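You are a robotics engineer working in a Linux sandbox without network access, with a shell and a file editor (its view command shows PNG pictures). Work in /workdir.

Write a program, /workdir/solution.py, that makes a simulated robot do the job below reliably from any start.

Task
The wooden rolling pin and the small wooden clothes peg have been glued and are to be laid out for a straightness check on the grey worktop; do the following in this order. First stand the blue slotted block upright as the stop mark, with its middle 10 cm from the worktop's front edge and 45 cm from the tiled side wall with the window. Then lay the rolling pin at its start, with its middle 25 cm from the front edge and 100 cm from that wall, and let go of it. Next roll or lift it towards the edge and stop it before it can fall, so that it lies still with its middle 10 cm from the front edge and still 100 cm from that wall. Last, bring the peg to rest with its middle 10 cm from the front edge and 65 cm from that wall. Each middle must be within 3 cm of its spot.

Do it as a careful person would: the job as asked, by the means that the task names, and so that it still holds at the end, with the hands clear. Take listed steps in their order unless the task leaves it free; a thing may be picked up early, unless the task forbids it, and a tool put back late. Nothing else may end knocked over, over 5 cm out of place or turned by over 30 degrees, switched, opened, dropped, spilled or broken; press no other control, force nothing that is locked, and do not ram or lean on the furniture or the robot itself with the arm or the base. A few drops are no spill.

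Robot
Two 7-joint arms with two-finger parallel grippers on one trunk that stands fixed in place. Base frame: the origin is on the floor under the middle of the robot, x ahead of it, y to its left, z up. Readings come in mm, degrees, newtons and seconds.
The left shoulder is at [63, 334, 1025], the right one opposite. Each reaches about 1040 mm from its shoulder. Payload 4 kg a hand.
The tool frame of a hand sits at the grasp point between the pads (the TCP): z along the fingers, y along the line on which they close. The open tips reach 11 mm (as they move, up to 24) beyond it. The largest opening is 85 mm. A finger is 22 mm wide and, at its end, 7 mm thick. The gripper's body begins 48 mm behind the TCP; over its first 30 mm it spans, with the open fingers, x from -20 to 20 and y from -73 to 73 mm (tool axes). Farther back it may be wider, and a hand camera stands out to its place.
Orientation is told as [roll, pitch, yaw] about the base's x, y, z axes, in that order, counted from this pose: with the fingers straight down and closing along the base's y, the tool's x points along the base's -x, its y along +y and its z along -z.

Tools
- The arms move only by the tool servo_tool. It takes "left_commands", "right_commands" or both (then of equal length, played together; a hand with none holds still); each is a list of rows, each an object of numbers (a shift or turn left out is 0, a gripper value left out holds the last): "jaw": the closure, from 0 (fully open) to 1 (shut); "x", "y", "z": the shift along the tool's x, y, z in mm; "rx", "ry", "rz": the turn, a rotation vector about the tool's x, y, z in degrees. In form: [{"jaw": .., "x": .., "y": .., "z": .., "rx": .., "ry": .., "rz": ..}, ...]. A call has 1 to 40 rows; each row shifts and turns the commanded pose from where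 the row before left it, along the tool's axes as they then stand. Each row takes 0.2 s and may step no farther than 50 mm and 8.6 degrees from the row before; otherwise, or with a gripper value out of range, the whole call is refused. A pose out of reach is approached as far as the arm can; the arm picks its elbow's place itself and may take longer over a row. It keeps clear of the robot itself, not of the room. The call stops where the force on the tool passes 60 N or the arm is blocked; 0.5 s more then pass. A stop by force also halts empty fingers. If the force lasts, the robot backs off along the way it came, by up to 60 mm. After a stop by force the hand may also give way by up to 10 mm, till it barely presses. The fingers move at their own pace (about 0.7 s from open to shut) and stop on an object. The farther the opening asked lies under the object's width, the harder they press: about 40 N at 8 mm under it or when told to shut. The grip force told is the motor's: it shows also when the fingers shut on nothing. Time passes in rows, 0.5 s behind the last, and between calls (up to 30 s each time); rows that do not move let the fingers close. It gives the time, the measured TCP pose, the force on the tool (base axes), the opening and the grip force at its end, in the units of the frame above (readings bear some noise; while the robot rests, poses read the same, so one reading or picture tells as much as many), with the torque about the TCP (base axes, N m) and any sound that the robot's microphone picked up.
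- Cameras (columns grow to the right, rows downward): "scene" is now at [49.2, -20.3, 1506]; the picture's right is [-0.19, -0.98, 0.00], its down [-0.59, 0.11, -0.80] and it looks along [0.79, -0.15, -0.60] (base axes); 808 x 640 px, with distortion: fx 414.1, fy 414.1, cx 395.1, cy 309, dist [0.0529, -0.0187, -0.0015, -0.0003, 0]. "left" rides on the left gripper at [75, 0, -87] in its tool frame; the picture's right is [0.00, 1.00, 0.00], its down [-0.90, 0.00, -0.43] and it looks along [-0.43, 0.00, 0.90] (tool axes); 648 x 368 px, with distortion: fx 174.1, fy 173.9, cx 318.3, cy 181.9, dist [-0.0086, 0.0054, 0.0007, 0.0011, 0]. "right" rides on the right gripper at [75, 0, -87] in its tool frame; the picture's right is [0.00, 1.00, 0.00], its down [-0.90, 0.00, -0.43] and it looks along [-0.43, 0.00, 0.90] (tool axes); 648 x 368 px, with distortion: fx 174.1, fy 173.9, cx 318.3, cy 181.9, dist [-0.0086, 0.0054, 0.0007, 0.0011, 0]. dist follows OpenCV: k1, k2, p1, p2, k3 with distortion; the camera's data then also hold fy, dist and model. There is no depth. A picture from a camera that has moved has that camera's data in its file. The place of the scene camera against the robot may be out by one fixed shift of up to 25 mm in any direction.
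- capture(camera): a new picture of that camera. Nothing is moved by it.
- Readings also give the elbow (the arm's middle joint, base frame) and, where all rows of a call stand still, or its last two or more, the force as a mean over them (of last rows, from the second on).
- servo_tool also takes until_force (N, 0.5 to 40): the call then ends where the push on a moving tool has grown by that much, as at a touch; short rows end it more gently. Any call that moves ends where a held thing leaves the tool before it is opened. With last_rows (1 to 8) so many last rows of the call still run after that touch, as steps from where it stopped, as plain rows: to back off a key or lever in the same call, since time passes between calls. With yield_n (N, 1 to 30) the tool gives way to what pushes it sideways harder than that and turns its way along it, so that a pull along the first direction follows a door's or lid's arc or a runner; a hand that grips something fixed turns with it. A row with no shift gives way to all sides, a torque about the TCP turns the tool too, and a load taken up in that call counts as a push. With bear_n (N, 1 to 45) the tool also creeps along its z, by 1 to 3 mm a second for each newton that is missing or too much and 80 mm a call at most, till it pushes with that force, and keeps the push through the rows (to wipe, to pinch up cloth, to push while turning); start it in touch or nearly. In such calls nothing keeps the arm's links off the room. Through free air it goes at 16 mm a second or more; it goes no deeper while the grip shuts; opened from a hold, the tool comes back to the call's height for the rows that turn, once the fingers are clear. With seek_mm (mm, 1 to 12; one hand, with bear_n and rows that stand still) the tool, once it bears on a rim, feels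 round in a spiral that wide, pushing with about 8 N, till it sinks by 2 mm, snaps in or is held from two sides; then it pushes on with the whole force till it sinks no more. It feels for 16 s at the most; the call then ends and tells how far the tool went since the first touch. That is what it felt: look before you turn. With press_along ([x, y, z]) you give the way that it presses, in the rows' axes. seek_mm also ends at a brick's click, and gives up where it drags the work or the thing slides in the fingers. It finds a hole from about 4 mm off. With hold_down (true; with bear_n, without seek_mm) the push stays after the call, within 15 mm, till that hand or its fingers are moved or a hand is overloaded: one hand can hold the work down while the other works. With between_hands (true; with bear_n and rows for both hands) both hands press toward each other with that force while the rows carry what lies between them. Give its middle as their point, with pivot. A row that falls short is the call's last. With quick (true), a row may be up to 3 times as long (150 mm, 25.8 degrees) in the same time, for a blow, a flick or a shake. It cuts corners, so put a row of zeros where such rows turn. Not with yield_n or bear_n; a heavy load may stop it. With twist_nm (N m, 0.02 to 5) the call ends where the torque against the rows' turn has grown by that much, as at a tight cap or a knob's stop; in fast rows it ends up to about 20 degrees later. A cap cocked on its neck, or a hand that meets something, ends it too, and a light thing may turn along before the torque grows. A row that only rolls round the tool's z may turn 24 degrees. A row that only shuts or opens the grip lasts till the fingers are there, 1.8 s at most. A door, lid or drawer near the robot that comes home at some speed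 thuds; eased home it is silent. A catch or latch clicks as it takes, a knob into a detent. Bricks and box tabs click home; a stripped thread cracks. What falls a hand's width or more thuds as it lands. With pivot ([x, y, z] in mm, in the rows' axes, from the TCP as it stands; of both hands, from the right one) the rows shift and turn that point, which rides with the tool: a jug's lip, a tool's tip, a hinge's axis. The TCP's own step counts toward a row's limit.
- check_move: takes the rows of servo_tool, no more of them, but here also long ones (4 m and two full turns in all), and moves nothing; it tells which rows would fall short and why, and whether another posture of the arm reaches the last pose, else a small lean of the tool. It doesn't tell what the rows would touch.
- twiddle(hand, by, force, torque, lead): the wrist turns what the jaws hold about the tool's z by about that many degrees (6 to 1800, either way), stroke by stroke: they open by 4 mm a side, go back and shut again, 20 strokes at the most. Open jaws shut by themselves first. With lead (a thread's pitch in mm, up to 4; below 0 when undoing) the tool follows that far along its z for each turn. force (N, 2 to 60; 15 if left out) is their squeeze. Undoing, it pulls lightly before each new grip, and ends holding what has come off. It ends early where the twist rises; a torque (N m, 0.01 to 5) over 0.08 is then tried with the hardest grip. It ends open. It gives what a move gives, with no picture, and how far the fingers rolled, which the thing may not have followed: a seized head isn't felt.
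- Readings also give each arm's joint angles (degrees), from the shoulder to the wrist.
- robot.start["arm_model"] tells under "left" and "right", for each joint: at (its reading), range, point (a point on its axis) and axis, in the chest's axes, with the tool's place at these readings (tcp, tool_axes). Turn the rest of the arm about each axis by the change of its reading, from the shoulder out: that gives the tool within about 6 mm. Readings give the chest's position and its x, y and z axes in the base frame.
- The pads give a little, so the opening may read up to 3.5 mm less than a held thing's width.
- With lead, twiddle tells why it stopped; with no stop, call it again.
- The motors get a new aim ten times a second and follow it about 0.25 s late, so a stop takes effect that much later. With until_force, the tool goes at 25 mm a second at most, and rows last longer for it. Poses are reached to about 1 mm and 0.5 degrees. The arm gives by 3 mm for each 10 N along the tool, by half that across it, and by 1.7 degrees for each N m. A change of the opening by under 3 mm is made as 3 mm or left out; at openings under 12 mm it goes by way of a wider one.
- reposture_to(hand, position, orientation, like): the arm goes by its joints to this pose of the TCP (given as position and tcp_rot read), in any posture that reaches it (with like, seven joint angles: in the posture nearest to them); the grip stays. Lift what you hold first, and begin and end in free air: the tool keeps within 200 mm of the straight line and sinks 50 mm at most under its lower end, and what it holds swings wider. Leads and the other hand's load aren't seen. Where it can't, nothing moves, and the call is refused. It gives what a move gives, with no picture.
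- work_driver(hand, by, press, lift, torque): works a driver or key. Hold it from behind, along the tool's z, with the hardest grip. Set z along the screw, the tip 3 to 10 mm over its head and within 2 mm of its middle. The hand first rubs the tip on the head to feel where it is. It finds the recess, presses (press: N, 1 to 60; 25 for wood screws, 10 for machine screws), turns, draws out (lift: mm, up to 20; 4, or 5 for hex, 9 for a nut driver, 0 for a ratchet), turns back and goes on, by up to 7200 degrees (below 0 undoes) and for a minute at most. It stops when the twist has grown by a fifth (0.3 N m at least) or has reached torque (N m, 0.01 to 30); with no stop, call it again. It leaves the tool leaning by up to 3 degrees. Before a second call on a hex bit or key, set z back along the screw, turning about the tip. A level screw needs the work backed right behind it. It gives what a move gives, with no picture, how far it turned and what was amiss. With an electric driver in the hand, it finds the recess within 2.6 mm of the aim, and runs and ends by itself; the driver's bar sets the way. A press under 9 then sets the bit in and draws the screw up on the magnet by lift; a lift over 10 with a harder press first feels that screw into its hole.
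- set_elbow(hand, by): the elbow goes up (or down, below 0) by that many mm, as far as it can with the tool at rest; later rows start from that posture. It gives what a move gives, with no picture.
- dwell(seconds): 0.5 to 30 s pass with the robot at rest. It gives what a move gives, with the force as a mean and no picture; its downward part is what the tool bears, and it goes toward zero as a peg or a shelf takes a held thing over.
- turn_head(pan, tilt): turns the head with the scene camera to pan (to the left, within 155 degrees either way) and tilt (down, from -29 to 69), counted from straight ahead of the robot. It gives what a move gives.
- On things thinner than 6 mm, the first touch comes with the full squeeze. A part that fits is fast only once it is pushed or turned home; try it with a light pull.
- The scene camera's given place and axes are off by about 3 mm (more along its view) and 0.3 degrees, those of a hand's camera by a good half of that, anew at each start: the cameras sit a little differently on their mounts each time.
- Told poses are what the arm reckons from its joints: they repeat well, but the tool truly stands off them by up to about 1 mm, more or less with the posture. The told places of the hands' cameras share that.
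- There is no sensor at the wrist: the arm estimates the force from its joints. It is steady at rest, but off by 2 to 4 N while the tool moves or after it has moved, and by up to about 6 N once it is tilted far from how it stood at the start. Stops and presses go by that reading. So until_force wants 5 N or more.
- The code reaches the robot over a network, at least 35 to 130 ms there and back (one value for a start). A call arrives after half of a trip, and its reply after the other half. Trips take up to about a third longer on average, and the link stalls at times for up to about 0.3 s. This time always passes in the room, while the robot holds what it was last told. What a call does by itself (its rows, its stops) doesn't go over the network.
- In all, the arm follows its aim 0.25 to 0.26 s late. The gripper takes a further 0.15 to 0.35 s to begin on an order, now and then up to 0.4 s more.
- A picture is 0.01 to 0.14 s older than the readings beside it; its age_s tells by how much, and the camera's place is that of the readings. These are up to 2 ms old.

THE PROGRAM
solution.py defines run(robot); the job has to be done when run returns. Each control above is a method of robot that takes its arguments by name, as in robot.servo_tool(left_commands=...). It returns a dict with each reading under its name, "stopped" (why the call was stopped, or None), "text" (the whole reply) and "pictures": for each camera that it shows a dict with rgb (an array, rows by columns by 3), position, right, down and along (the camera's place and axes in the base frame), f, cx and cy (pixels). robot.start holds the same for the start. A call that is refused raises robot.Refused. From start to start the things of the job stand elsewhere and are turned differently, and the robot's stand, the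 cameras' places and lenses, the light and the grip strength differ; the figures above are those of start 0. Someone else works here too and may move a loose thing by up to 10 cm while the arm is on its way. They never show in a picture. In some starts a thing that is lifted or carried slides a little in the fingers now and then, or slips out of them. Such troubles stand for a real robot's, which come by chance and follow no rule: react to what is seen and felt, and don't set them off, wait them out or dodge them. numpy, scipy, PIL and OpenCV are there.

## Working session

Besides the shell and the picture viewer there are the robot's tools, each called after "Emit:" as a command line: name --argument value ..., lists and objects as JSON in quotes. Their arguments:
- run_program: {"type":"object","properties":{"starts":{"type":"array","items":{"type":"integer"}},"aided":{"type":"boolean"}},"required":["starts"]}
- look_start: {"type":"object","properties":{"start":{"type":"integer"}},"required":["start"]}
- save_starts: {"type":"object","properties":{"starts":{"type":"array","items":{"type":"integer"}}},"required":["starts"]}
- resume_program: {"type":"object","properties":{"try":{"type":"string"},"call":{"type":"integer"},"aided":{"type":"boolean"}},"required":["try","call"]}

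Start 0 reads:
t: 0.0
left_position: [459.7, 0.7, 1190.2]
left_tcp_rot: [0.0, 0.0, 0.0]
left_force: [0.0, 0.0, 0.0]
left_ft_torque: [0.0, 0.0, 0.0]
left_gripper_width: 85.3
left_grasp_force: 0.1
left_joint angles: [39.3, 32.8, 0.0, 34.5, 0.0, 112.7, 140.7]
left_elbow: [240.1, 189.7, 1378.9]
right_position: [378.4, -390.4, 1131.8]
right_tcp_rot: [0.0, -0.1, 0.0]
right_force: [0.0, 0.0, 0.0]
right_ft_torque: [0.0, 0.0, 0.0]
right_gripper_width: 85.3
right_grasp_force: 0.0
right_joint angles: [-121.6, -18.3, -83.7, 88.1, -18.3, 93.7, -143.0]
right_elbow: [122.9, -207.0, 1422.0]
chest position: [0.1, 0.1, 1024.9]
chest axes: [[1.0, 0.0, 0.0], [0.0, 1.0, 0.0], [0.0, 0.0, 1.0]]
head pan, tilt: [-11.0, 36.7]
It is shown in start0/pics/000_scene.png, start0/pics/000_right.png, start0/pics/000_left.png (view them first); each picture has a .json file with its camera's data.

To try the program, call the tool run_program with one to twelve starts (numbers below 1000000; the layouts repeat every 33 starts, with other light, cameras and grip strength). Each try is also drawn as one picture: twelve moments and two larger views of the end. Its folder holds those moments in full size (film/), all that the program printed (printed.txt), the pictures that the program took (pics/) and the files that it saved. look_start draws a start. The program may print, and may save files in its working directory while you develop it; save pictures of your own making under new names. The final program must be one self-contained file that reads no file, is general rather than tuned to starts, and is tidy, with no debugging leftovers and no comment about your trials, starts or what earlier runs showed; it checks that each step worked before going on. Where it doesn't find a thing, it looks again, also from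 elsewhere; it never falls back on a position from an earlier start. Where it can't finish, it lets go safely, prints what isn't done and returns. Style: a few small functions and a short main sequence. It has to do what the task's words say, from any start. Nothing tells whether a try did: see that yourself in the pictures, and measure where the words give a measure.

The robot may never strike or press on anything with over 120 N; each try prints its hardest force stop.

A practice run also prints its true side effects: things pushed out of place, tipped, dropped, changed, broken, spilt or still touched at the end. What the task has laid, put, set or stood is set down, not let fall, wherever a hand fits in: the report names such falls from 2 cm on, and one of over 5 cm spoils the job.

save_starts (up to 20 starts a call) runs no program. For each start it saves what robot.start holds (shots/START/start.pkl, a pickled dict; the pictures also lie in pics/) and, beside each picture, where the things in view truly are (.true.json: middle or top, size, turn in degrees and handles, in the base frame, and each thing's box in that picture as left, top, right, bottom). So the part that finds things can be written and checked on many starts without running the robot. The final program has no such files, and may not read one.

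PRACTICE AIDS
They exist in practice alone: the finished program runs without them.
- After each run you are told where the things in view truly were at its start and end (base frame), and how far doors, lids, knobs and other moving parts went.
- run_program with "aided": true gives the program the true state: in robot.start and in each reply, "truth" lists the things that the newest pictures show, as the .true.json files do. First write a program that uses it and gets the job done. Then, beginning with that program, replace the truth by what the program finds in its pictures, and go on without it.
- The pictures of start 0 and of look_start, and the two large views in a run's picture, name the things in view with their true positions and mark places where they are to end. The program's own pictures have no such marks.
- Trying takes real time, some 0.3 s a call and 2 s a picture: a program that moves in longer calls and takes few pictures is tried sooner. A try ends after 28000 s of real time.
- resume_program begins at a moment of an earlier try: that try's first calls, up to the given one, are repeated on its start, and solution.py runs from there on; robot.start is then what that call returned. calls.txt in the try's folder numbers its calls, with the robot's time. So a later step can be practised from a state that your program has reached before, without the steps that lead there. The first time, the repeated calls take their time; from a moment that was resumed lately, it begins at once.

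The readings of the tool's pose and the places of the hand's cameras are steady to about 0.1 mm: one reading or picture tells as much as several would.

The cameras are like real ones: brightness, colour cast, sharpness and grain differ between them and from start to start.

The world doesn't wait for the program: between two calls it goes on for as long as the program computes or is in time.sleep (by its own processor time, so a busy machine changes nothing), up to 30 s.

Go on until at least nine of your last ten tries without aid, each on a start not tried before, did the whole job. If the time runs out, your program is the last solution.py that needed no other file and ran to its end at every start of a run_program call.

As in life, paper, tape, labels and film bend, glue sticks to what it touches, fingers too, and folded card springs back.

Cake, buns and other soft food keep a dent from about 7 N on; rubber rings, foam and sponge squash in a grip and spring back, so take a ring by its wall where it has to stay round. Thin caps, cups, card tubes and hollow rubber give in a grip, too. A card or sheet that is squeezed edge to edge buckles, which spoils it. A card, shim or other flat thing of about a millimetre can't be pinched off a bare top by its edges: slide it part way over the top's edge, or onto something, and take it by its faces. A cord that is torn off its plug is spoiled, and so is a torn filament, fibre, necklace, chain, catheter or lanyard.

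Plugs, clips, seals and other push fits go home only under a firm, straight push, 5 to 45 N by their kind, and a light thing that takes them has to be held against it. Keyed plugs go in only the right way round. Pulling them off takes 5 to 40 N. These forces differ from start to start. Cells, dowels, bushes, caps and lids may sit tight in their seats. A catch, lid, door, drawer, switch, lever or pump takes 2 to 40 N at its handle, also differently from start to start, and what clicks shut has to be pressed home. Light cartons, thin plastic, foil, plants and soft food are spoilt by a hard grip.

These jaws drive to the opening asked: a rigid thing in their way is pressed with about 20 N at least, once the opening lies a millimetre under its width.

```bash
cd /workdir; ls -laR . | head -50; cat start0/pics/*.json; nproc; python3 -c "import cv2,scipy,numpy;print(cv2.__version__,scipy.__version__,numpy.__version__)"
```

```text
.:
total 16
drwxr-xr-x  4 agent agent 4096 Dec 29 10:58 .
drwxr-xr-x 22 root  root  4096 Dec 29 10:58 ..
drwxr-xr-x  2 agent agent 4096 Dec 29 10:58 pics
drwxr-xr-x  3 agent agent 4096 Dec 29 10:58 start0

./pics:
total 8
drwxr-xr-x 2 agent agent 4096 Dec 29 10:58 .
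drwxr-xr-x 4 agent agent 4096 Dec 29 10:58 ..

./start0:
total 12
drwxr-xr-x 3 agent agent 4096 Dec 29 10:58 .
drwxr-xr-x 4 agent agent 4096 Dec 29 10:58 ..
drwxr-xr-x 2 agent agent 4096 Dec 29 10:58 pics

./start0/pics:
total 1420
drwxr-xr-x 2 agent agent   4096 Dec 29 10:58 .
drwxr-xr-x 3 agent agent   4096 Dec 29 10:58 ..
-rw-r--r-- 1 agent agent    270 Jan  1  1970 000_left.json
-rw-r--r-- 1 agent agent 300658 Jan  1  1970 000_left.png
-rw-r--r-- 1 agent agent    272 Jan  1  1970 000_right.json
-rw-r--r-- 1 agent agent 335226 Jan  1  1970 000_right.png
-rw-r--r-- 1 agent agent    274 Jan  1  1970 000_scene.json
-rw-r--r-- 1 agent agent 790891 Jan  1  1970 000_scene.png
{"position": [384.3, 0.5, 1277.6], "right": [-0.0005, 1.0, 0.0012], "down": [0.9029, -0.0001, 0.4297], "along": [0.4297, 0.0013, -0.9029], "f": 174.1, "cx": 318.3, "cy": 181.9, "fy": 173.9, "dist": [-0.0086, 0.0054, 0.0007, 0.0011, 0], "model": "radial", "age_s": 0.113}{"position": [303.2, -390.7, 1219.4], "right": [-0.0009, 1.0, 0.0003], "down": [0.9022, 0.0007, 0.4312], "along": [0.4312, 0.0007, -0.9022], "f": 174.1, "cx": 318.3, "cy": 181.9, "fy": 173.9, "dist": [-0.0086, 0.0054, 0.0007, 0.0011, 0], "model": "radial", "age_s": 0.103}{"position": [49.2, -20.3, 1506.0], "right": [-0.19, -0.9818, 0.0], "down": [-0.5873, 0.1136, -0.8013], "along": [0.7867, -0.1522, -0.5982], "f": 414.1, "cx": 395.1, "cy": 309.0, "fy": 414.1, "dist": [0.0529, -0.0187, -0.0015, -0.0003, 0], "model": "radial", "age_s": 0.121}2
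4.12.0 1.16.1 2.3.5
```

View /workdir/start0/pics/000_scene.png

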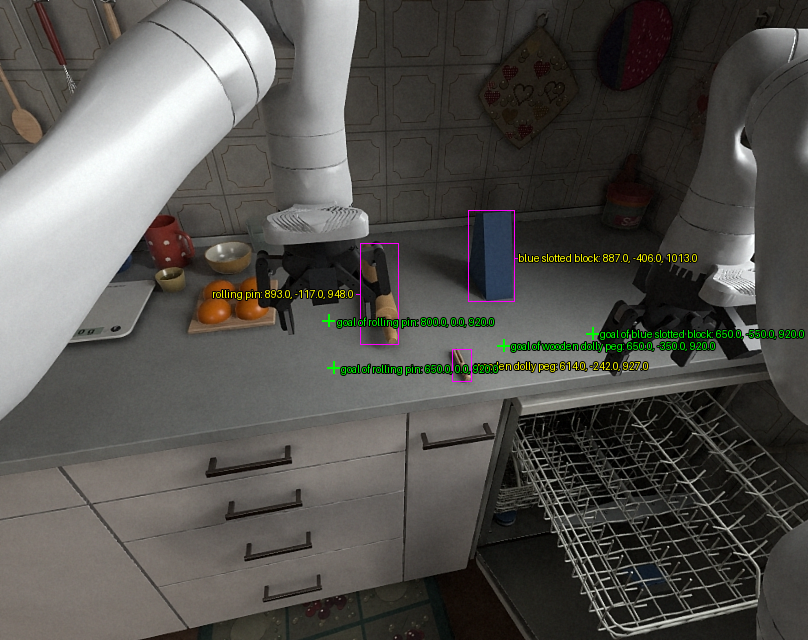

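View /workdir/start0/pics/000_right.png

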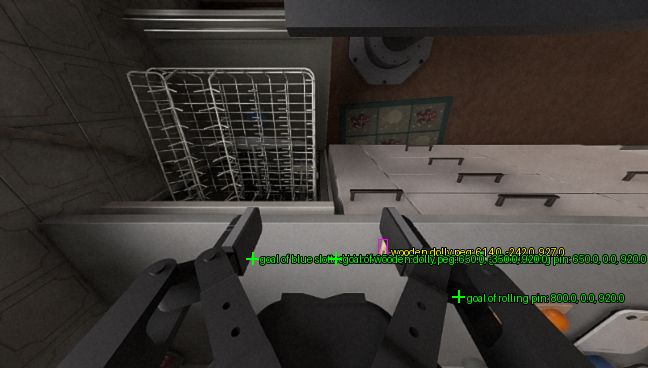

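View /workdir/start0/pics/000_left.png

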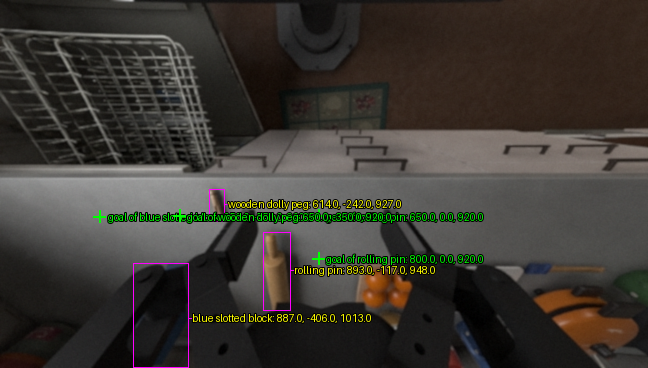

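Emit:
save_starts --starts '[0,1,2,3,4,5,6,7,8,9,10,11,12,13,14,15,16,17,18,19]'

```text
shots/0: start.pkl, pics/000_scene.true.json, pics/000_right.true.json, pics/000_left.true.json
shots/1: start.pkl, pics/000_scene.true.json, pics/000_right.true.json, pics/000_left.true.json
shots/2: start.pkl, pics/000_scene.true.json, pics/000_right.true.json, pics/000_left.true.json
shots/3: start.pkl, pics/000_scene.true.json, pics/000_right.true.json, pics/000_left.true.json
shots/4: start.pkl, pics/000_scene.true.json, pics/000_right.true.json, pics/000_left.true.json
shots/5: start.pkl, pics/000_scene.true.json, pics/000_right.true.json, pics/000_left.true.json
shots/6: start.pkl, pics/000_scene.true.json, pics/000_right.true.json, pics/000_left.true.json
shots/7: start.pkl, pics/000_scene.true.json, pics/000_right.true.json, pics/000_left.true.json
shots/8: start.pkl, pics/000_scene.true.json, pics/000_right.true.json, pics/000_left.true.json
shots/9: start.pkl, pics/000_scene.true.json, pics/000_right.true.json, pics/000_left.true.json
shots/10: start.pkl, pics/000_scene.true.json, pics/000_right.true.json, pics/000_left.true.json
shots/11: start.pkl, pics/000_scene.true.json, pics/000_right.true.json, pics/000_left.true.json
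shots/12: start.pkl, pics/000_scene.true.json, pics/000_right.true.json, pics/000_left.true.json
shots/13: start.pkl, pics/000_scene.true.json, pics/000_right.true.json, pics/000_left.true.json
shots/14: start.pkl, pics/000_scene.true.json, pics/000_right.true.json, pics/000_left.true.json
shots/15: start.pkl, pics/000_scene.true.json, pics/000_right.true.json, pics/000_left.true.json
shots/16: start.pkl, pics/000_scene.true.json, pics/000_right.true.json, pics/000_left.true.json
shots/17: start.pkl, pics/000_scene.true.json, pics/000_right.true.json, pics/000_left.true.json
shots/18: start.pkl, pics/000_scene.true.json, pics/000_right.true.json, pics/000_left.true.json
shots/19: start.pkl, pics/000_scene.true.json, pics/000_right.true.json, pics/000_left.true.json
```

Emit:
look_start --start 1

```text
t: 0.0
left_position: [458.7, 31.1, 1185.7]
left_tcp_rot: [-0.1, -0.1, -0.1]
left_force: [0.0, 0.0, 0.0]
left_ft_torque: [0.0, 0.0, 0.0]
left_gripper_width: 85.3
left_grasp_force: 0.0
left_joint angles: [35.8, 28.4, -1.9, 43.1, 0.9, 108.4, 142.8]
left_elbow: [225.0, 216.9, 1395.1]
right_position: [325.3, -324.1, 1236.2]
right_tcp_rot: [0.1, 0.0, 0.0]
right_force: [0.0, 0.0, 0.0]
right_ft_torque: [0.0, 0.0, 0.0]
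right_gripper_width: 85.3
right_grasp_force: 0.1
right_joint angles: [86.7, -17.2, 58.0, 77.0, 15.5, 111.5, 155.9]
right_elbow: [62.0, -449.1, 1428.0]
chest position: [0.0, -0.1, 1024.8]
chest axes: [[1.0, -0.0002, 0.0], [0.0002, 1.0, 0.0], [0.0, 0.0, 1.0]]
head pan, tilt: [-25.3, 33.9]
pictures: runs/002_start1/pics/000_scene.png, runs/002_start1/pics/000_right.png, runs/002_start1/pics/000_left.png
```

```bash
cd /workdir; cat shots/0/pics/000_scene.true.json; echo; cat shots/1/pics/000_scene.true.json; echo; python3 -c "
import pickle
s=pickle.load(open('shots/0/start.pkl','rb'))
for k,v in s.items():
    if k=='pictures':
        for c,p in v.items(): print(c,{a:(b if a!='rgb' else b.shape) for a,b in p.items()})
    else: print(k,':',v)
"; ls shots/0 shots/0/pics
```

```text
{"time_s": 0.0, "things": [{"name": "blue slotted block", "centre": [887.0, -406.0, 1013.0], "size": [68.0, 136.0, 186.0], "yaw": -90.0, "tilt": 0, "foot_top_z": [920.0, 1106.0], "box": [468, 210, 514, 301]}, {"name": "grey worktop", "top": [890.0, 150.0, 920.0], "size": [2260.0, 660.0], "yaw": -90.0}, {"name": "rolling pin", "centre": [893.0, -117.0, 948.0], "size": [420.0, 55.0, 55.0], "yaw": 0.0, "tilt": 0, "foot_top_z": [920.0, 975.0], "handles": [[723.0, -117.0, 948.0], [1063.0, -117.0, 948.0]], "box": [360, 243, 398, 344]}, {"name": "wooden dolly peg", "centre": [614.0, -242.0, 927.0], "size": [13.0, 84.0, 14.0], "yaw": -90.0, "tilt": 0, "foot_top_z": [920.0, 933.0], "box": [452, 349, 471, 381]}]}
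{"time_s": 0.0, "things": [{"name": "blue slotted block", "centre": [1044.0, -469.0, 1013.0], "size": [68.0, 136.0, 186.0], "yaw": -90.0, "tilt": 0, "foot_top_z": [920.0, 1106.0], "box": [368, 227, 402, 289]}, {"name": "grey worktop", "top": [840.0, 200.0, 920.0], "size": [2260.0, 660.0], "yaw": -90.0}, {"name": "rolling pin", "centre": [929.0, -118.0, 948.0], "size": [420.0, 55.0, 55.0], "yaw": 0.0, "tilt": 0, "foot_top_z": [920.0, 975.0], "handles": [[759.0, -118.0, 948.0], [1099.0, -118.0, 948.0]], "box": [278, 278, 314, 356]}, {"name": "wooden dolly peg", "centre": [717.0, -399.0, 927.0], "size": [13.0, 84.0, 14.0], "yaw": -90.0, "tilt": 0, "foot_top_z": [920.0, 933.0], "box": [401, 321, 417, 340]}]}
stopped : None
text : t: 0.0
left_position: [459.7, 0.7, 1190.2]
left_tcp_rot: [0.0, 0.0, 0.0]
left_force: [0.0, 0.0, 0.0]
left_ft_torque: [0.0, 0.0, 0.0]
left_gripper_width: 85.3
left_grasp_force: 0.1
left_joint angles: [39.3, 32.8, 0.0, 34.5, 0.0, 112.7, 140.7]
left_elbow: [240.1, 189.7, 1378.9]
right_position: [378.4, -390.4, 1131.8]
right_tcp_rot: [0.0, -0.1, 0.0]
right_force: [0.0, 0.0, 0.0]
right_ft_torque: [0.0, 0.0, 0.0]
right_gripper_width: 85.3
right_grasp_force: 0.0
right_joint angles: [-121.6, -18.3, -83.7, 88.1, -18.3, 93.7, -143.0]
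right_elbow: [122.9, -207.0, 1422.0]
chest position: [0.1, 0.1, 1024.9]
chest axes: [[1.0, 0.0, 0.0], [0.0, 1.0, 0.0], [0.0, 0.0, 1.0]]
head pan, tilt: [-11.0, 36.7]
t : 0.0
left_position : [459.7, 0.7, 1190.2]
left_tcp_rot : [0.0, 0.0, 0.0]
left_force : [0.0, 0.0, 0.0]
left_ft_torque : [0.0, 0.0, 0.0]
left_gripper_width : 85.3
left_grasp_force : 0.1
left_joint angles : [39.3, 32.8, 0.0, 34.5, 0.0, 112.7, 140.7]
left_elbow : [240.1, 189.7, 1378.9]
right_position : [378.4, -390.4, 1131.8]
right_tcp_rot : [0.0, -0.1, 0.0]
right_force : [0.0, 0.0, 0.0]
right_ft_torque : [0.0, 0.0, 0.0]
right_gripper_width : 85.3
right_grasp_force : 0.0
right_joint angles : [-121.6, -18.3, -83.7, 88.1, -18.3, 93.7, -143.0]
right_elbow : [122.9, -207.0, 1422.0]
chest position : [0.1, 0.1, 1024.9]
chest axes : [[1.0, 0.0, 0.0], [0.0, 1.0, 0.0], [0.0, 0.0, 1.0]]
head pan, tilt : [-11.0, 36.7]
scene {'position': array([  49.2,  -20.3, 1506. ]), 'right': array([-0.19  , -0.9818,  0.    ]), 'down': array([-0.5873,  0.1136, -0.8013]), 'along': array([ 0.7867, -0.1522, -0.5982]), 'f': 414.1, 'cx': 395.1, 'cy': 309.0, 'fy': 414.1, 'dist': array([ 0.0529, -0.0187, -0.0015, -0.0003,  0.    ]), 'model': 'radial', 'age_s': 0.121, 'rgb': (640, 808, 3)}
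right {'position': array([ 303.2, -390.7, 1219.4]), 'right': array([-9.e-04,  1.e+00,  3.e-04]), 'down': array([9.022e-01, 7.000e-04, 4.312e-01]), 'along': array([ 4.312e-01,  7.000e-04, -9.022e-01]), 'f': 174.1, 'cx': 318.3, 'cy': 181.9, 'fy': 173.9, 'dist': array([-0.0086,  0.0054,  0.0007,  0.0011,  0.    ]), 'model': 'radial', 'age_s': 0.103, 'rgb': (368, 648, 3)}
left {'position': array([3.8430e+02, 5.0000e-01, 1.2776e+03]), 'right': array([-5.0e-04,  1.0e+00,  1.2e-03]), 'down': array([ 9.029e-01, -1.000e-04,  4.297e-01]), 'along': array([ 0.4297,  0.0013, -0.9029]), 'f': 174.1, 'cx': 318.3, 'cy': 181.9, 'fy': 173.9, 'dist': array([-0.0086,  0.0054,  0.0007,  0.0011,  0.    ]), 'model': 'radial', 'age_s': 0.113, 'rgb': (368, 648, 3)}
arm_model : {'left': {'at': [39.34, 32.79, 0.0, 34.52, 0.01, 112.69, 140.67], 'range': [[-175.0, 175.0], [-126.0, 126.0], [-175.0, 175.0], [2.0, 145.0], [-175.0, 175.0], [-117.0, 117.0], [-175.0, 175.0]], 'point': [[60.0, 330.0, -128.4], [63.4, 334.2, 0.0], [155.6, 266.9, 176.9], [239.6, 189.7, 353.7], [384.3, 62.9, 434.1], [459.8, 0.8, 475.0], [459.7, 0.7, 307.5]], 'axis': [[0.0, 0.0, -1.0], [0.6339, 0.7734, 0.0], [0.4188, -0.3433, 0.8407], [0.634, 0.7734, 0.0], [0.7135, -0.5849, 0.3857], [0.6339, 0.7734, 0.0002], [0.0001, 0.0001, -1.0]], 'slides': [False, False, False, False, False, False, False], 'tcp': [459.7, 0.7, 165.5], 'tool_axes': [[-1.0, 0.0002, -0.0001], [0.0002, 1.0, 0.0001], [0.0001, 0.0001, -1.0]]}, 'right': {'at': [-121.63, -18.32, -83.73, 88.07, -18.28, 93.7, -143.0], 'range': [[-175.0, 175.0], [-126.0, 126.0], [-175.0, 175.0], [2.0, 145.0], [-175.0, 175.0], [-117.0, 117.0], [-175.0, 175.0]], 'point': [[60.0, -330.0, -128.4], [55.4, -327.2, 0.0], [84.7, -267.5, 199.7], [123.1, -206.5, 397.5], [293.0, -326.9, 409.3], [377.5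, -390.3, 416.3], [377.9, -390.3, 248.8]], 'axis': [[0.0, 0.0, 1.0], [0.8514, -0.5245, 0.0], [-0.1648, -0.2676, -0.9493], [0.588, 0.7461, -0.3124], [-0.797, 0.6003, -0.0663], [0.6016, 0.7988, 0.0007], [-0.0018, 0.0005, 1.0]], 'slides': [False, False, False, False, False, False, False], 'tcp': [378.2, -390.3, 106.8], 'tool_axes': [[-1.0, -0.0003, -0.0018], [-0.0003, 1.0, -0.0005], [0.0018, -0.0005, -1.0]]}}
shots/0:
pics
start.pkl

shots/0/pics:
000_left.json
000_left.png
000_left.true.json
000_right.json
000_right.png
000_right.true.json
000_scene.json
000_scene.png
000_scene.true.json
```

View /workdir/runs/002_start1/pics/000_scene.png

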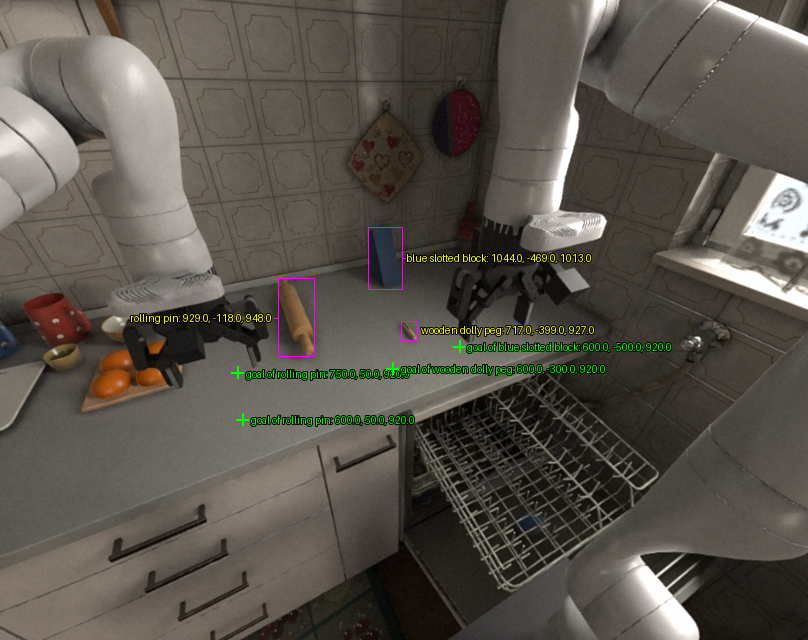

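Emit:
save_starts --starts '[20,21,22,23,24,25,26,27,28,29,30,31,32,33,34,35,36,37,38,39]'

```text
shots/20: start.pkl, pics/000_scene.true.json, pics/000_right.true.json, pics/000_left.true.json
shots/21: start.pkl, pics/000_scene.true.json, pics/000_right.true.json, pics/000_left.true.json
shots/22: start.pkl, pics/000_scene.true.json, pics/000_right.true.json, pics/000_left.true.json
shots/23: start.pkl, pics/000_scene.true.json, pics/000_right.true.json, pics/000_left.true.json
shots/24: start.pkl, pics/000_scene.true.json, pics/000_right.true.json, pics/000_left.true.json
shots/25: start.pkl, pics/000_scene.true.json, pics/000_right.true.json, pics/000_left.true.json
shots/26: start.pkl, pics/000_scene.true.json, pics/000_right.true.json, pics/000_left.true.json
shots/27: start.pkl, pics/000_scene.true.json, pics/000_right.true.json, pics/000_left.true.json
shots/28: start.pkl, pics/000_scene.true.json, pics/000_right.true.json, pics/000_left.true.json
shots/29: start.pkl, pics/000_scene.true.json, pics/000_right.true.json, pics/000_left.true.json
shots/30: start.pkl, pics/000_scene.true.json, pics/000_right.true.json, pics/000_left.true.json
shots/31: start.pkl, pics/000_scene.true.json, pics/000_right.true.json, pics/000_left.true.json
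shots/32: start.pkl, pics/000_scene.true.json, pics/000_right.true.json, pics/000_left.true.json
shots/33: start.pkl, pics/000_scene.true.json, pics/000_right.true.json, pics/000_left.true.json
shots/34: start.pkl, pics/000_scene.true.json, pics/000_right.true.json, pics/000_left.true.json
shots/35: start.pkl, pics/000_scene.true.json, pics/000_right.true.json, pics/000_left.true.json
shots/36: start.pkl, pics/000_scene.true.json, pics/000_right.true.json, pics/000_left.true.json
shots/37: start.pkl, pics/000_scene.true.json, pics/000_right.true.json, pics/000_left.true.json
shots/38: start.pkl, pics/000_scene.true.json, pics/000_right.true.json, pics/000_left.true.json
shots/39: start.pkl, pics/000_scene.true.json, pics/000_right.true.json, pics/000_left.true.json
```

```bash
cd /workdir; cat > tab.py <<'E'
import json,pickle,sys
for i in range(40):
    s=pickle.load(open(f'shots/{i}/start.pkl','rb'))
    T={}
    for c in ['scene','left','right']:
        for t in json.load(open(f'shots/{i}/pics/000_{c}.true.json'))['things']:
            T.setdefault(t['name'],t)
    w=T['grey worktop']
    o=f"{i:2d} top{w['top']} {w['size']} {w['yaw']} | "
    for n,t in T.items():
        if n!='grey worktop': o+=f"{n[:4]} {[int(v) for v in t['centre']]} {[int(v) for v in t['size']]} y{t['yaw']:.0f} t{t['tilt']}| "
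    print(o)
    print('     L',s['left_position'],'R',s['right_position'],s['head pan, tilt'],s['pictures']['scene']['position'], s['pictures']['scene']['f'],s['pictures']['left']['f'], s['chest position'])
E
python3 tab.py
```

```text
 0 top[890.0, 150.0, 920.0] [2260.0, 660.0] -90.0 | blue [887, -406, 1013] [68, 136, 186] y-90 t0| roll [893, -117, 948] [420, 55, 55] y0 t0| wood [614, -242, 927] [13, 84, 14] y-90 t0| 
     L [459.7, 0.7, 1190.2] R [378.4, -390.4, 1131.8] [-11.0, 36.7] [  49.2  -20.3 1506. ] 414.1 174.1 [0.1, 0.1, 1024.9]
 1 top[840.0, 200.0, 920.0] [2260.0, 660.0] -90.0 | blue [1044, -469, 1013] [68, 136, 186] y-90 t0| roll [929, -118, 948] [420, 55, 55] y0 t0| wood [717, -399, 927] [13, 84, 14] y-90 t0| 
     L [458.7, 31.1, 1185.7] R [325.3, -324.1, 1236.2] [-25.3, 33.9] [  42.9  -46.8 1511.4] 325.7 174.1 [0.0, -0.1, 1024.8]
 2 top[740.0, 50.0, 920.0] [2260.0, 660.0] -90.0 | blue [840, -785, 1013] [68, 136, 186] y-90 t0| roll [744, -99, 948] [420, 55, 55] y0 t0| wood [806, -466, 927] [13, 84, 14] y-90 t0| oran [715, 75, 949] [72, 69, 35] y-90 t0| 
     L [372.6, -51.1, 1192.6] R [385.4, -520.3, 1131.4] [-27.0, 34.0] [  41.4  -49.7 1511.2] 363.7 174.1 [-0.0, 0.2, 1024.8]Traceback (most recent call last):
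  File "/workdir/tab.py", line 11, in <module>
    if n!='grey worktop': o+=f"{n[:4]} {[int(v) for v in t['centre']]} {[int(v) for v in t['size']]} y{t['yaw']:.0f} t{t['tilt']}| "
                                                                                         ~^^^^^^^^
KeyError: 'size'
```

```bash
cd /workdir; cat > tab.py <<'E'
import json,pickle,sys
for i in range(40):
    s=pickle.load(open(f'shots/{i}/start.pkl','rb'))
    T={}
    for c in ['scene','left','right']:
        for t in json.load(open(f'shots/{i}/pics/000_{c}.true.json'))['things']:
            T.setdefault(t['name'],t)
    w=T['grey worktop']
    o=f"{i:2d} top{w['top']} {w['yaw']} | "
    for n,t in T.items():
        if n!='grey worktop':
            if 'size' in t: o+=f"{n[:4]} {[int(v) for v in t['centre']]} {[int(v) for v in t['size']]} y{t['yaw']:.0f} t{t['tilt']}| "
            else: o+=str(t)
    print(o)
    print('     L',s['left_position'],'R',s['right_position'],s['head pan, tilt'], s['pictures']['scene']['f'],s['pictures']['left']['f'], s['pictures']['scene']['rgb'].shape)
E
python3 tab.py
```

```text
 0 top[890.0, 150.0, 920.0] -90.0 | blue [887, -406, 1013] [68, 136, 186] y-90 t0| roll [893, -117, 948] [420, 55, 55] y0 t0| wood [614, -242, 927] [13, 84, 14] y-90 t0| 
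     L [459.7, 0.7, 1190.2] R [378.4, -390.4, 1131.8] [-11.0, 36.7] 414.1 174.1 (640, 808, 3)
 1 top[840.0, 200.0, 920.0] -90.0 | blue [1044, -469, 1013] [68, 136, 186] y-90 t0| roll [929, -118, 948] [420, 55, 55] y0 t0| wood [717, -399, 927] [13, 84, 14] y-90 t0| 
     L [458.7, 31.1, 1185.7] R [325.3, -324.1, 1236.2] [-25.3, 33.9] 325.7 174.1 (640, 808, 3)
 2 top[740.0, 50.0, 920.0] -90.0 | blue [840, -785, 1013] [68, 136, 186] y-90 t0| roll [744, -99, 948] [420, 55, 55] y0 t0| wood [806, -466, 927] [13, 84, 14] y-90 t0| oran [715, 75, 949] [72, 69, 35] y-90 t0| 
     L [372.6, -51.1, 1192.6] R [385.4, -520.3, 1131.4] [-27.0, 34.0] 363.7 174.1 (640, 808, 3)
 3 top[890.0, 150.0, 920.0] -90.0 | blue [823, -731, 1013] [68, 136, 186] y-90 t0| roll [944, -201, 948] [420, 55, 55] y0 t0| wood [739, -432, 927] [13, 84, 14] y-90 t0| {'name': 'dishwasher water valve', 'centre': [347.0, -928.0, 1029.0], 'handles': [[347.0, -927.0, 1029.0]], 'moves': 'turns', 'axis': [0.0, 1.0, 0.0], 'pivot': [347.0, -1000.0, 1029.0], 'now': 180.0, 'shut_open': [0.0, 180.0]}oran [865, 175, 949] [72, 69, 35] y-90 t0| {'name': 'top baking drawer', 'centre': [783.0, 174.0, 793.0], 'handles': [[541.0, 174.0, 812.0]], 'moves': 'slides', 'axis': [-1.0, 0.0, 0.0], 'now': 0.0, 'shut_open': [0.0, 400.0], 'box': [46, 457, 393, 560]}
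     L [543.4, 7.6, 1131.2] R [203.9, -644.5, 1131.3] [-12.2, 30.6] 383.7 174.1 (640, 808, 3)
 4 top[488.0, 700.0, 920.0] -45.0 | blue [912, 249, 1013] [68, 136, 186] y-45 t0| roll [823, 488, 948] [420, 55, 55] y45 t0| wood [946, 388, 927] [13, 84, 14] y-45 t0| 
     L [297.8, 350.5, 1226.5] R [376.2, 12.0, 1131.3] [19.8, 35.7] 402.7 174.1 (640, 808, 3)
 5 top[840.0, 100.0, 920.0] -90.0 | blue [755, -477, 1013] [68, 136, 186] y-90 t0| roll [950, -146, 948] [420, 55, 55] y0 t0| wood [928, -497, 927] [13, 84, 14] y-90 t0| 
     L [374.9, -32.1, 1131.8] R [402.0, -365.8, 1160.0] [-21.8, 32.9] 410.0 174.1 (640, 808, 3)
 6 top[890.0, 100.0, 920.0] -90.0 | blue [856, -433, 1013] [68, 136, 186] y-90 t0| roll [899, -209, 948] [420, 55, 55] y0 t0| wood [639, -480, 927] [13, 84, 14] y-90 t0| 
     L [376.0, -1.0, 1229.7] R [327.9, -321.6, 1209.7] [-22.8, 31.8] 428.5 174.1 (640, 808, 3)
 7 top[840.0, 150.0, 920.0] -90.0 | blue [687, -653, 1013] [68, 136, 186] y-90 t0| roll [970, -172, 948] [420, 55, 55] y0 t0| wood [642, -270, 927] [13, 84, 14] y-90 t0| {'name': 'dishwasher water valve', 'centre': [297.0, -928.0, 1029.0], 'handles': [[297.0, -927.0, 1029.0]], 'moves': 'turns', 'axis': [0.0, 1.0, 0.0], 'pivot': [297.0, -1000.0, 1029.0], 'now': 180.0, 'shut_open': [0.0, 180.0]}
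     L [459.5, -11.4, 1163.7] R [205.9, -648.1, 1131.9] [-32.8, 29.3] 333.6 174.1 (640, 808, 3)
 8 top[840.0, 150.0, 920.0] -90.0 | blue [874, -794, 1013] [68, 136, 186] y-90 t0| roll [818, -205, 948] [420, 55, 55] y0 t0| wood [906, -370, 927] [13, 84, 14] y-90 t0| {'name': 'dishwasher water valve', 'centre': [297.0, -928.0, 1029.0], 'handles': [[297.0, -927.0, 1029.0]], 'moves': 'turns', 'axis': [0.0, 1.0, 0.0], 'pivot': [297.0, -1000.0, 1029.0], 'now': 180.0, 'shut_open': [0.0, 180.0]}
     L [459.8, -1.2, 1181.9] R [199.5, -651.0, 1160.5] [-13.0, 29.4] 401.3 174.1 (640, 808, 3)
 9 top[840.0, 150.0, 920.0] -90.0 | blue [651, -663, 1013] [68, 136, 186] y-90 t0| roll [932, 39, 948] [420, 55, 55] y0 t0| wood [653, -417, 927] [13, 84, 14] y-90 t0| {'name': 'dishwasher water valve', 'centre': [297.0, -928.0, 1029.0], 'handles': [[297.0, -927.0, 1029.0]], 'moves': 'turns', 'axis': [0.0, 1.0, 0.0], 'pivot': [297.0, -1000.0, 1029.0], 'now': 180.0, 'shut_open': [0.0, 180.0], 'box': [786, 248, 805, 269]}
     L [459.4, 18.2, 1201.6] R [205.7, -647.8, 1184.3] [-25.5, 42.5] 423.8 174.1 (640, 808, 3)
10 top[840.0, 150.0, 920.0] -90.0 | blue [940, -627, 1013] [68, 136, 186] y-90 t0| roll [843, -205, 948] [420, 55, 55] y0 t0| wood [920, -261, 927] [13, 84, 14] y-90 t0| 
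     L [458.8, 32.9, 1195.5] R [373.9, -395.0, 1180.5] [-26.2, 43.7] 406.4 174.1 (640, 808, 3)
11 top[740.0, 50.0, 920.0] -90.0 | blue [730, -735, 1013] [68, 136, 186] y-90 t0| roll [740, -115, 948] [420, 55, 55] y0 t0| wood [472, -343, 927] [13, 84, 14] y-90 t0| {'name': 'dishwasher water valve', 'centre': [197.0, -1028.0, 1029.0], 'handles': [[197.0, -1027.0, 1029.0]], 'moves': 'turns', 'axis': [0.0, 1.0, 0.0], 'pivot': [197.0, -1100.0, 1029.0], 'now': 180.0, 'shut_open': [0.0, 180.0]}oran [715, 75, 949] [72, 69, 35] y-90 t0| 
     L [370.6, -65.5, 1131.8] R [168.8, -662.6, 1166.7] [-20.6, 31.3] 358.7 174.1 (640, 808, 3)
12 top[452.0, 736.0, 920.0] -45.0 | blue [890, 2, 1013] [68, 136, 186] y-45 t0| roll [676, 654, 948] [420, 55, 55] y45 t0| wood [884, 514, 927] [13, 84, 14] y-45 t0| oran [417, 736, 949] [72, 69, 35] y-45 t0| 
     L [360.9, 406.2, 1184.8] R [372.2, 56.0, 1131.3] [16.7, 36.3] 375.1 174.1 (640, 808, 3)
13 top[488.0, 630.0, 920.0] -45.0 | blue [938, 123, 1013] [68, 136, 186] y-45 t0| roll [754, 393, 948] [420, 55, 55] y45 t0| wood [785, 152, 927] [13, 84, 14] y-45 t0| 
     L [293.6, 234.7, 1226.4] R [375.9, -17.3, 1131.4] [23.1, 34.5] 410.3 174.1 (640, 808, 3)
14 top[840.0, 150.0, 920.0] -90.0 | blue [1033, -423, 1013] [68, 136, 186] y-90 t0| roll [951, -58, 948] [420, 55, 55] y0 t0| wood [839, -406, 927] [13, 84, 14] y-90 t0| oran [815, 175, 949] [72, 69, 35] y-90 t0| 
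     L [454.9, 64.5, 1131.5] R [361.2, -284.9, 1195.5] [-13.9, 30.8] 423.5 174.1 (640, 808, 3)
15 top[840.0, 200.0, 920.0] -90.0 | blue [874, -529, 1013] [68, 136, 186] y-90 t0| roll [824, -169, 948] [420, 55, 55] y0 t0| wood [728, -241, 927] [13, 84, 14] y-90 t0| 
     L [459.4, 22.0, 1186.7] R [429.1, -333.6, 1131.2] [-12.4, 46.8] 371.9 174.1 (640, 808, 3)
16 top[840.0, 150.0, 920.0] -90.0 | blue [1017, -604, 1013] [68, 136, 186] y-90 t0| roll [886, -157, 948] [420, 55, 55] y0 t0| wood [703, -431, 927] [13, 84, 14] y-90 t0| 
     L [376.0, -7.0, 1131.1] R [380.6, -387.5, 1160.2] [-14.6, 39.9] 428.6 174.1 (640, 808, 3)
17 top[740.0, 50.0, 920.0] -90.0 | blue [605, -640, 1013] [68, 136, 186] y-90 t0| roll [703, -203, 948] [420, 55, 55] y0 t0| wood [887, -436, 927] [13, 84, 14] y-90 t0| oran [715, 75, 949] [72, 69, 35] y-90 t0| 
     L [369.2, -71.7, 1131.3] R [315.7, -442.3, 1199.4] [-33.5, 42.9] 356.1 174.1 (640, 808, 3)
18 top[740.0, 50.0, 920.0] -90.0 | blue [742, -577, 1013] [68, 136, 186] y-90 t0| roll [780, -283, 948] [420, 55, 55] y0 t0| wood [443, -368, 927] [13, 84, 14] y-90 t0| oran [715, 75, 949] [72, 69, 35] y-90 t0| {'name': 'top baking drawer', 'centre': [633.0, 74.0, 793.0], 'handles': [[391.0, 74.0, 812.0]], 'moves': 'slides', 'axis': [-1.0, 0.0, 0.0], 'now': 0.0, 'shut_open': [0.0, 400.0], 'box': [-26, 416, 355, 641]}beec [755, 115, 926] [180, 180, 11] y-90 t0| 
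     L [376.1, -9.9, 1131.8] R [268.0, -374.1, 1131.8] [-34.3, 38.2] 324.1 174.1 (640, 808, 3)
19 top[840.0, 150.0, 920.0] -90.0 | blue [1029, -474, 1013] [68, 136, 186] y-90 t0| roll [865, -351, 948] [420, 55, 55] y0 t0| wood [600, -228, 927] [13, 84, 14] y-90 t0| oran [815, 175, 949] [72, 69, 35] y-90 t0| 
     L [459.2, 27.1, 1155.7] R [404.6, -458.0, 1132.1] [-29.4, 38.9] 395.9 174.1 (640, 808, 3)
20 top[840.0, 200.0, 920.0] -90.0 | blue [856, -374, 1013] [68, 136, 186] y-90 t0| roll [894, -24, 948] [420, 55, 55] y0 t0| wood [832, -243, 927] [13, 84, 14] y-90 t0| oran [815, 225, 949] [72, 69, 35] y-90 t0| 
     L [446.1, 111.5, 1131.5] R [292.2, -236.6, 1244.2] [-6.8, 38.8] 357.3 174.1 (640, 808, 3)
21 top[840.0, 150.0, 920.0] -90.0 | blue [774, -604, 1013] [68, 136, 186] y-90 t0| roll [823, -291, 948] [420, 55, 55] y0 t0| wood [846, -421, 927] [13, 84, 14] y-90 t0| 
     L [459.4, 15.9, 1172.8] R [359.4, -407.5, 1197.3] [-18.1, 37.9] 348.1 174.1 (640, 808, 3)
22 top[840.0, 150.0, 920.0] -90.0 | blue [710, -429, 1013] [68, 136, 186] y-90 t0| roll [821, -107, 948] [420, 55, 55] y0 t0| wood [978, -271, 927] [13, 84, 14] y-90 t0| {'name': 'dishwasher water valve', 'centre': [297.0, -928.0, 1029.0], 'handles': [[297.0, -927.0, 1029.0]], 'moves': 'turns', 'axis': [0.0, 1.0, 0.0], 'pivot': [297.0, -1000.0, 1029.0], 'now': 180.0, 'shut_open': [0.0, 180.0], 'box': [752, 250, 772, 266]}
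     L [370.8, 64.6, 1173.5] R [229.3, -634.8, 1131.4] [-24.3, 45.1] 367.4 174.1 (640, 808, 3)
23 top[559.0, 559.0, 920.0] -45.0 | blue [863, 5, 1013] [68, 136, 186] y-45 t0| roll [816, 489, 948] [420, 55, 55] y45 t0| wood [914, 147, 927] [13, 84, 14] y-45 t0| 
     L [313.9, 207.7, 1219.2] R [471.7, -567.1, 1171.4] [4.7, 42.8] 336.8 174.1 (640, 808, 3)
24 top[840.0, 150.0, 920.0] -90.0 | blue [710, -371, 1013] [68, 136, 186] y-90 t0| roll [954, -161, 948] [420, 55, 55] y0 t0| wood [746, -309, 927] [13, 84, 14] y-90 t0| oran [815, 175, 949] [72, 69, 35] y-90 t0| 
     L [457.0, 53.6, 1157.3] R [276.7, -253.8, 1255.3] [-27.4, 38.6] 346.5 174.1 (640, 808, 3)
25 top[840.0, 200.0, 920.0] -90.0 | blue [1012, -419, 1013] [68, 136, 186] y-90 t0| roll [888, 35, 948] [420, 55, 55] y0 t0| wood [862, -292, 927] [13, 84, 14] y-90 t0| 
     L [457.0, 51.7, 1193.6] R [308.1, -215.3, 1232.3] [-10.3, 39.0] 388.0 174.1 (640, 808, 3)
26 top[740.0, 50.0, 920.0] -90.0 | blue [556, -720, 1013] [68, 136, 186] y-90 t0| roll [725, -168, 948] [420, 55, 55] y0 t0| wood [805, -583, 927] [13, 84, 14] y-90 t0| oran [715, 75, 949] [72, 69, 35] y-90 t0| {'name': 'dishwasher water valve', 'centre': [197.0, -1028.0, 1029.0], 'handles': [[197.0, -1027.0, 1029.0]], 'moves': 'turns', 'axis': [0.0, 1.0, 0.0], 'pivot': [197.0, -1100.0, 1029.0], 'now': 180.0, 'shut_open': [0.0, 180.0], 'box': [701, 324, 728, 343]}beec [755, 115, 926] [180, 180, 11] y-90 t0| {'name': 'top baking drawer', 'centre': [633.0, 74.0, 793.0], 'handles': [[391.0, 74.0, 812.0]], 'moves': 'slides', 'axis': [-1.0, 0.0, 0.0], 'now': 0.0, 'shut_open': [0.0, 400.0], 'box': [-12, 457, 370, 654]}
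     L [458.7, -31.0, 1190.1] R [171.2, -662.1, 1154.1] [-29.6, 32.9] 319.0 174.1 (640, 808, 3)
27 top[840.0, 100.0, 920.0] -90.0 | blue [697, -702, 1013] [68, 136, 186] y-90 t0| roll [936, -120, 948] [420, 55, 55] y0 t0| wood [854, -416, 927] [13, 84, 14] y-90 t0| {'name': 'dishwasher water valve', 'centre': [297.0, -978.0, 1029.0], 'handles': [[297.0, -977.0, 1029.0]], 'moves': 'turns', 'axis': [0.0, 1.0, 0.0], 'pivot': [297.0, -1050.0, 1029.0], 'now': 180.0, 'shut_open': [0.0, 180.0], 'box': [726, 239, 756, 256]}
     L [375.5, -16.2, 1224.6] R [190.3, -655.0, 1184.0] [-26.0, 44.0] 352.2 174.1 (640, 808, 3)
28 top[740.0, 50.0, 920.0] -90.0 | blue [814, -846, 1013] [68, 136, 186] y-90 t0| roll [755, -220, 948] [420, 55, 55] y0 t0| wood [682, -369, 927] [13, 84, 14] y-90 t0| oran [715, 75, 949] [72, 69, 35] y-90 t0| beec [755, 115, 926] [180, 180, 11] y-90 t0| {'name': 'top baking drawer', 'centre': [633.0, 74.0, 793.0], 'handles': [[391.0, 74.0, 812.0]], 'moves': 'slides', 'axis': [-1.0, 0.0, 0.0], 'now': 0.0, 'shut_open': [0.0, 400.0], 'box': [63, 486, 384, 647]}
     L [459.2, -24.7, 1160.1] R [316.7, -442.3, 1161.6] [-28.6, 34.4] 426.0 174.1 (640, 808, 3)
29 top[740.0, 50.0, 920.0] -90.0 | blue [823, -699, 1013] [68, 136, 186] y-90 t0| roll [709, -257, 948] [420, 55, 55] y0 t0| wood [596, -344, 927] [13, 84, 14] y-90 t0| oran [715, 75, 949] [72, 69, 35] y-90 t0| {'name': 'top baking drawer', 'centre': [633.0, 74.0, 793.0], 'handles': [[391.0, 74.0, 812.0]], 'moves': 'slides', 'axis': [-1.0, 0.0, 0.0], 'now': 0.0, 'shut_open': [0.0, 400.0], 'box': [47, 452, 339, 650]}
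     L [374.5, -37.7, 1131.1] R [425.0, -454.4, 1131.6] [-40.1, 34.4] 338.8 174.1 (640, 808, 3)
30 top[840.0, 150.0, 920.0] -90.0 | blue [759, -731, 1013] [68, 136, 186] y-90 t0| roll [830, -132, 948] [420, 55, 55] y0 t0| wood [584, -274, 927] [13, 84, 14] y-90 t0| {'name': 'dishwasher water valve', 'centre': [297.0, -928.0, 1029.0], 'handles': [[297.0, -927.0, 1029.0]], 'moves': 'turns', 'axis': [0.0, 1.0, 0.0], 'pivot': [297.0, -1000.0, 1029.0], 'now': 180.0, 'shut_open': [0.0, 180.0], 'box': [726, 257, 748, 277]}
     L [376.4, -14.3, 1223.2] R [205.5, -647.5, 1173.4] [-25.8, 42.4] 377.7 174.1 (640, 808, 3)
31 top[840.0, 150.0, 920.0] -90.0 | blue [709, -475, 1013] [68, 136, 186] y-90 t0| roll [960, -171, 948] [420, 55, 55] y0 t0| wood [816, -384, 927] [13, 84, 14] y-90 t0| 
     L [459.1, 14.2, 1174.9] R [336.6, -314.0, 1177.2] [-13.3, 38.2] 428.0 174.1 (640, 808, 3)
32 top[840.0, 200.0, 920.0] -90.0 | blue [935, -324, 1013] [68, 136, 186] y-90 t0| roll [842, 48, 948] [420, 55, 55] y0 t0| wood [888, -237, 927] [13, 84, 14] y-90 t0| oran [815, 225, 949] [72, 69, 35] y-90 t0| 
     L [443.8, 120.5, 1131.4] R [362.2, -283.0, 1199.2] [-14.1, 32.0] 388.0 174.1 (640, 808, 3)
33 top[890.0, 150.0, 920.0] -90.0 | blue [887, -406, 1013] [68, 136, 186] y-90 t0| roll [893, -117, 948] [420, 55, 55] y0 t0| wood [614, -242, 927] [13, 84, 14] y-90 t0| 
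     L [459.8, -0.8, 1198.0] R [451.8, -442.1, 1131.5] [-22.7, 35.3] 336.1 174.1 (640, 808, 3)
34 top[840.0, 200.0, 920.0] -90.0 | blue [1044, -469, 1013] [68, 136, 186] y-90 t0| roll [929, -118, 948] [420, 55, 55] y0 t0| wood [717, -399, 927] [13, 84, 14] y-90 t0| 
     L [459.9, 7.6, 1197.6] R [306.6, -218.2, 1225.0] [-19.1, 33.8] 414.0 174.1 (640, 808, 3)
35 top[740.0, 50.0, 920.0] -90.0 | blue [840, -785, 1013] [68, 136, 186] y-90 t0| roll [744, -99, 948] [420, 55, 55] y0 t0| wood [806, -466, 927] [13, 84, 14] y-90 t0| oran [715, 75, 949] [72, 69, 35] y-90 t0| {'name': 'top baking drawer', 'centre': [633.0, 74.0, 793.0], 'handles': [[391.0, 74.0, 812.0]], 'moves': 'slides', 'axis': [-1.0, 0.0, 0.0], 'now': 0.0, 'shut_open': [0.0, 400.0], 'box': [96, 492, 338, 644]}
     L [375.4, -25.7, 1132.2] R [373.6, -394.6, 1160.4] [-36.3, 33.2] 376.1 174.1 (640, 808, 3)
36 top[890.0, 150.0, 920.0] -90.0 | blue [823, -731, 1013] [68, 136, 186] y-90 t0| roll [944, -201, 948] [420, 55, 55] y0 t0| wood [739, -432, 927] [13, 84, 14] y-90 t0| 
     L [458.1, 38.0, 1168.4] R [356.1, -410.0, 1172.7] [-14.1, 26.6] 378.9 174.1 (640, 808, 3)
37 top[488.0, 700.0, 920.0] -45.0 | blue [912, 249, 1013] [68, 136, 186] y-45 t0| roll [823, 488, 948] [420, 55, 55] y45 t0| wood [946, 387, 927] [13, 84, 14] y-45 t0| oran [453, 700, 949] [72, 69, 35] y-45 t0| beec [453, 757, 926] [180, 180, 11] y-45 t0| {'name': 'top baking drawer', 'centre': [395.0, 641.0, 793.0], 'handles': [[224.0, 470.0, 812.0]], 'moves': 'slides', 'axis': [-0.71, -0.71, 0.0], 'now': 0.0, 'shut_open': [0.0, 400.0], 'box': [-29, 376, 349, 546]}
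     L [438.2, 448.2, 1130.7] R [374.9, 29.1, 1175.6] [19.2, 42.6] 391.3 174.1 (640, 808, 3)Traceback (most recent call last):
  File "/workdir/tab.py", line 8, in <module>
    w=T['grey worktop']
      ~^^^^^^^^^^^^^^^^
KeyError: 'grey worktop'
```

```bash
cd /workdir; cat > mont.py <<'E'
import cv2,numpy as np,sys
def mont(files,out,cols=3,scale=0.6):
    ims=[cv2.resize(cv2.imread(f) if isinstance(f,str) else f,None,fx=scale,fy=scale,interpolation=cv2.INTER_AREA) for f in files]
    h=max(i.shape[0] for i in ims); w=max(i.shape[1] for i in ims)
    rows=(len(ims)+cols-1)//cols
    M=np.zeros((rows*h,cols*w,3),np.uint8)
    for k,i in enumerate(ims):
        M[k//cols*h:k//cols*h+i.shape[0],k%cols*w:k%cols*w+i.shape[1]]=i
    cv2.imwrite(out,M)
if __name__=='__main__':
    mont([f'shots/{i}/pics/000_scene.png' for i in [2,3,4,7,9,12,18,23,38]],'pics/m1.png',3,0.75)
E
python3 mont.py
```

```text
(no output)
```

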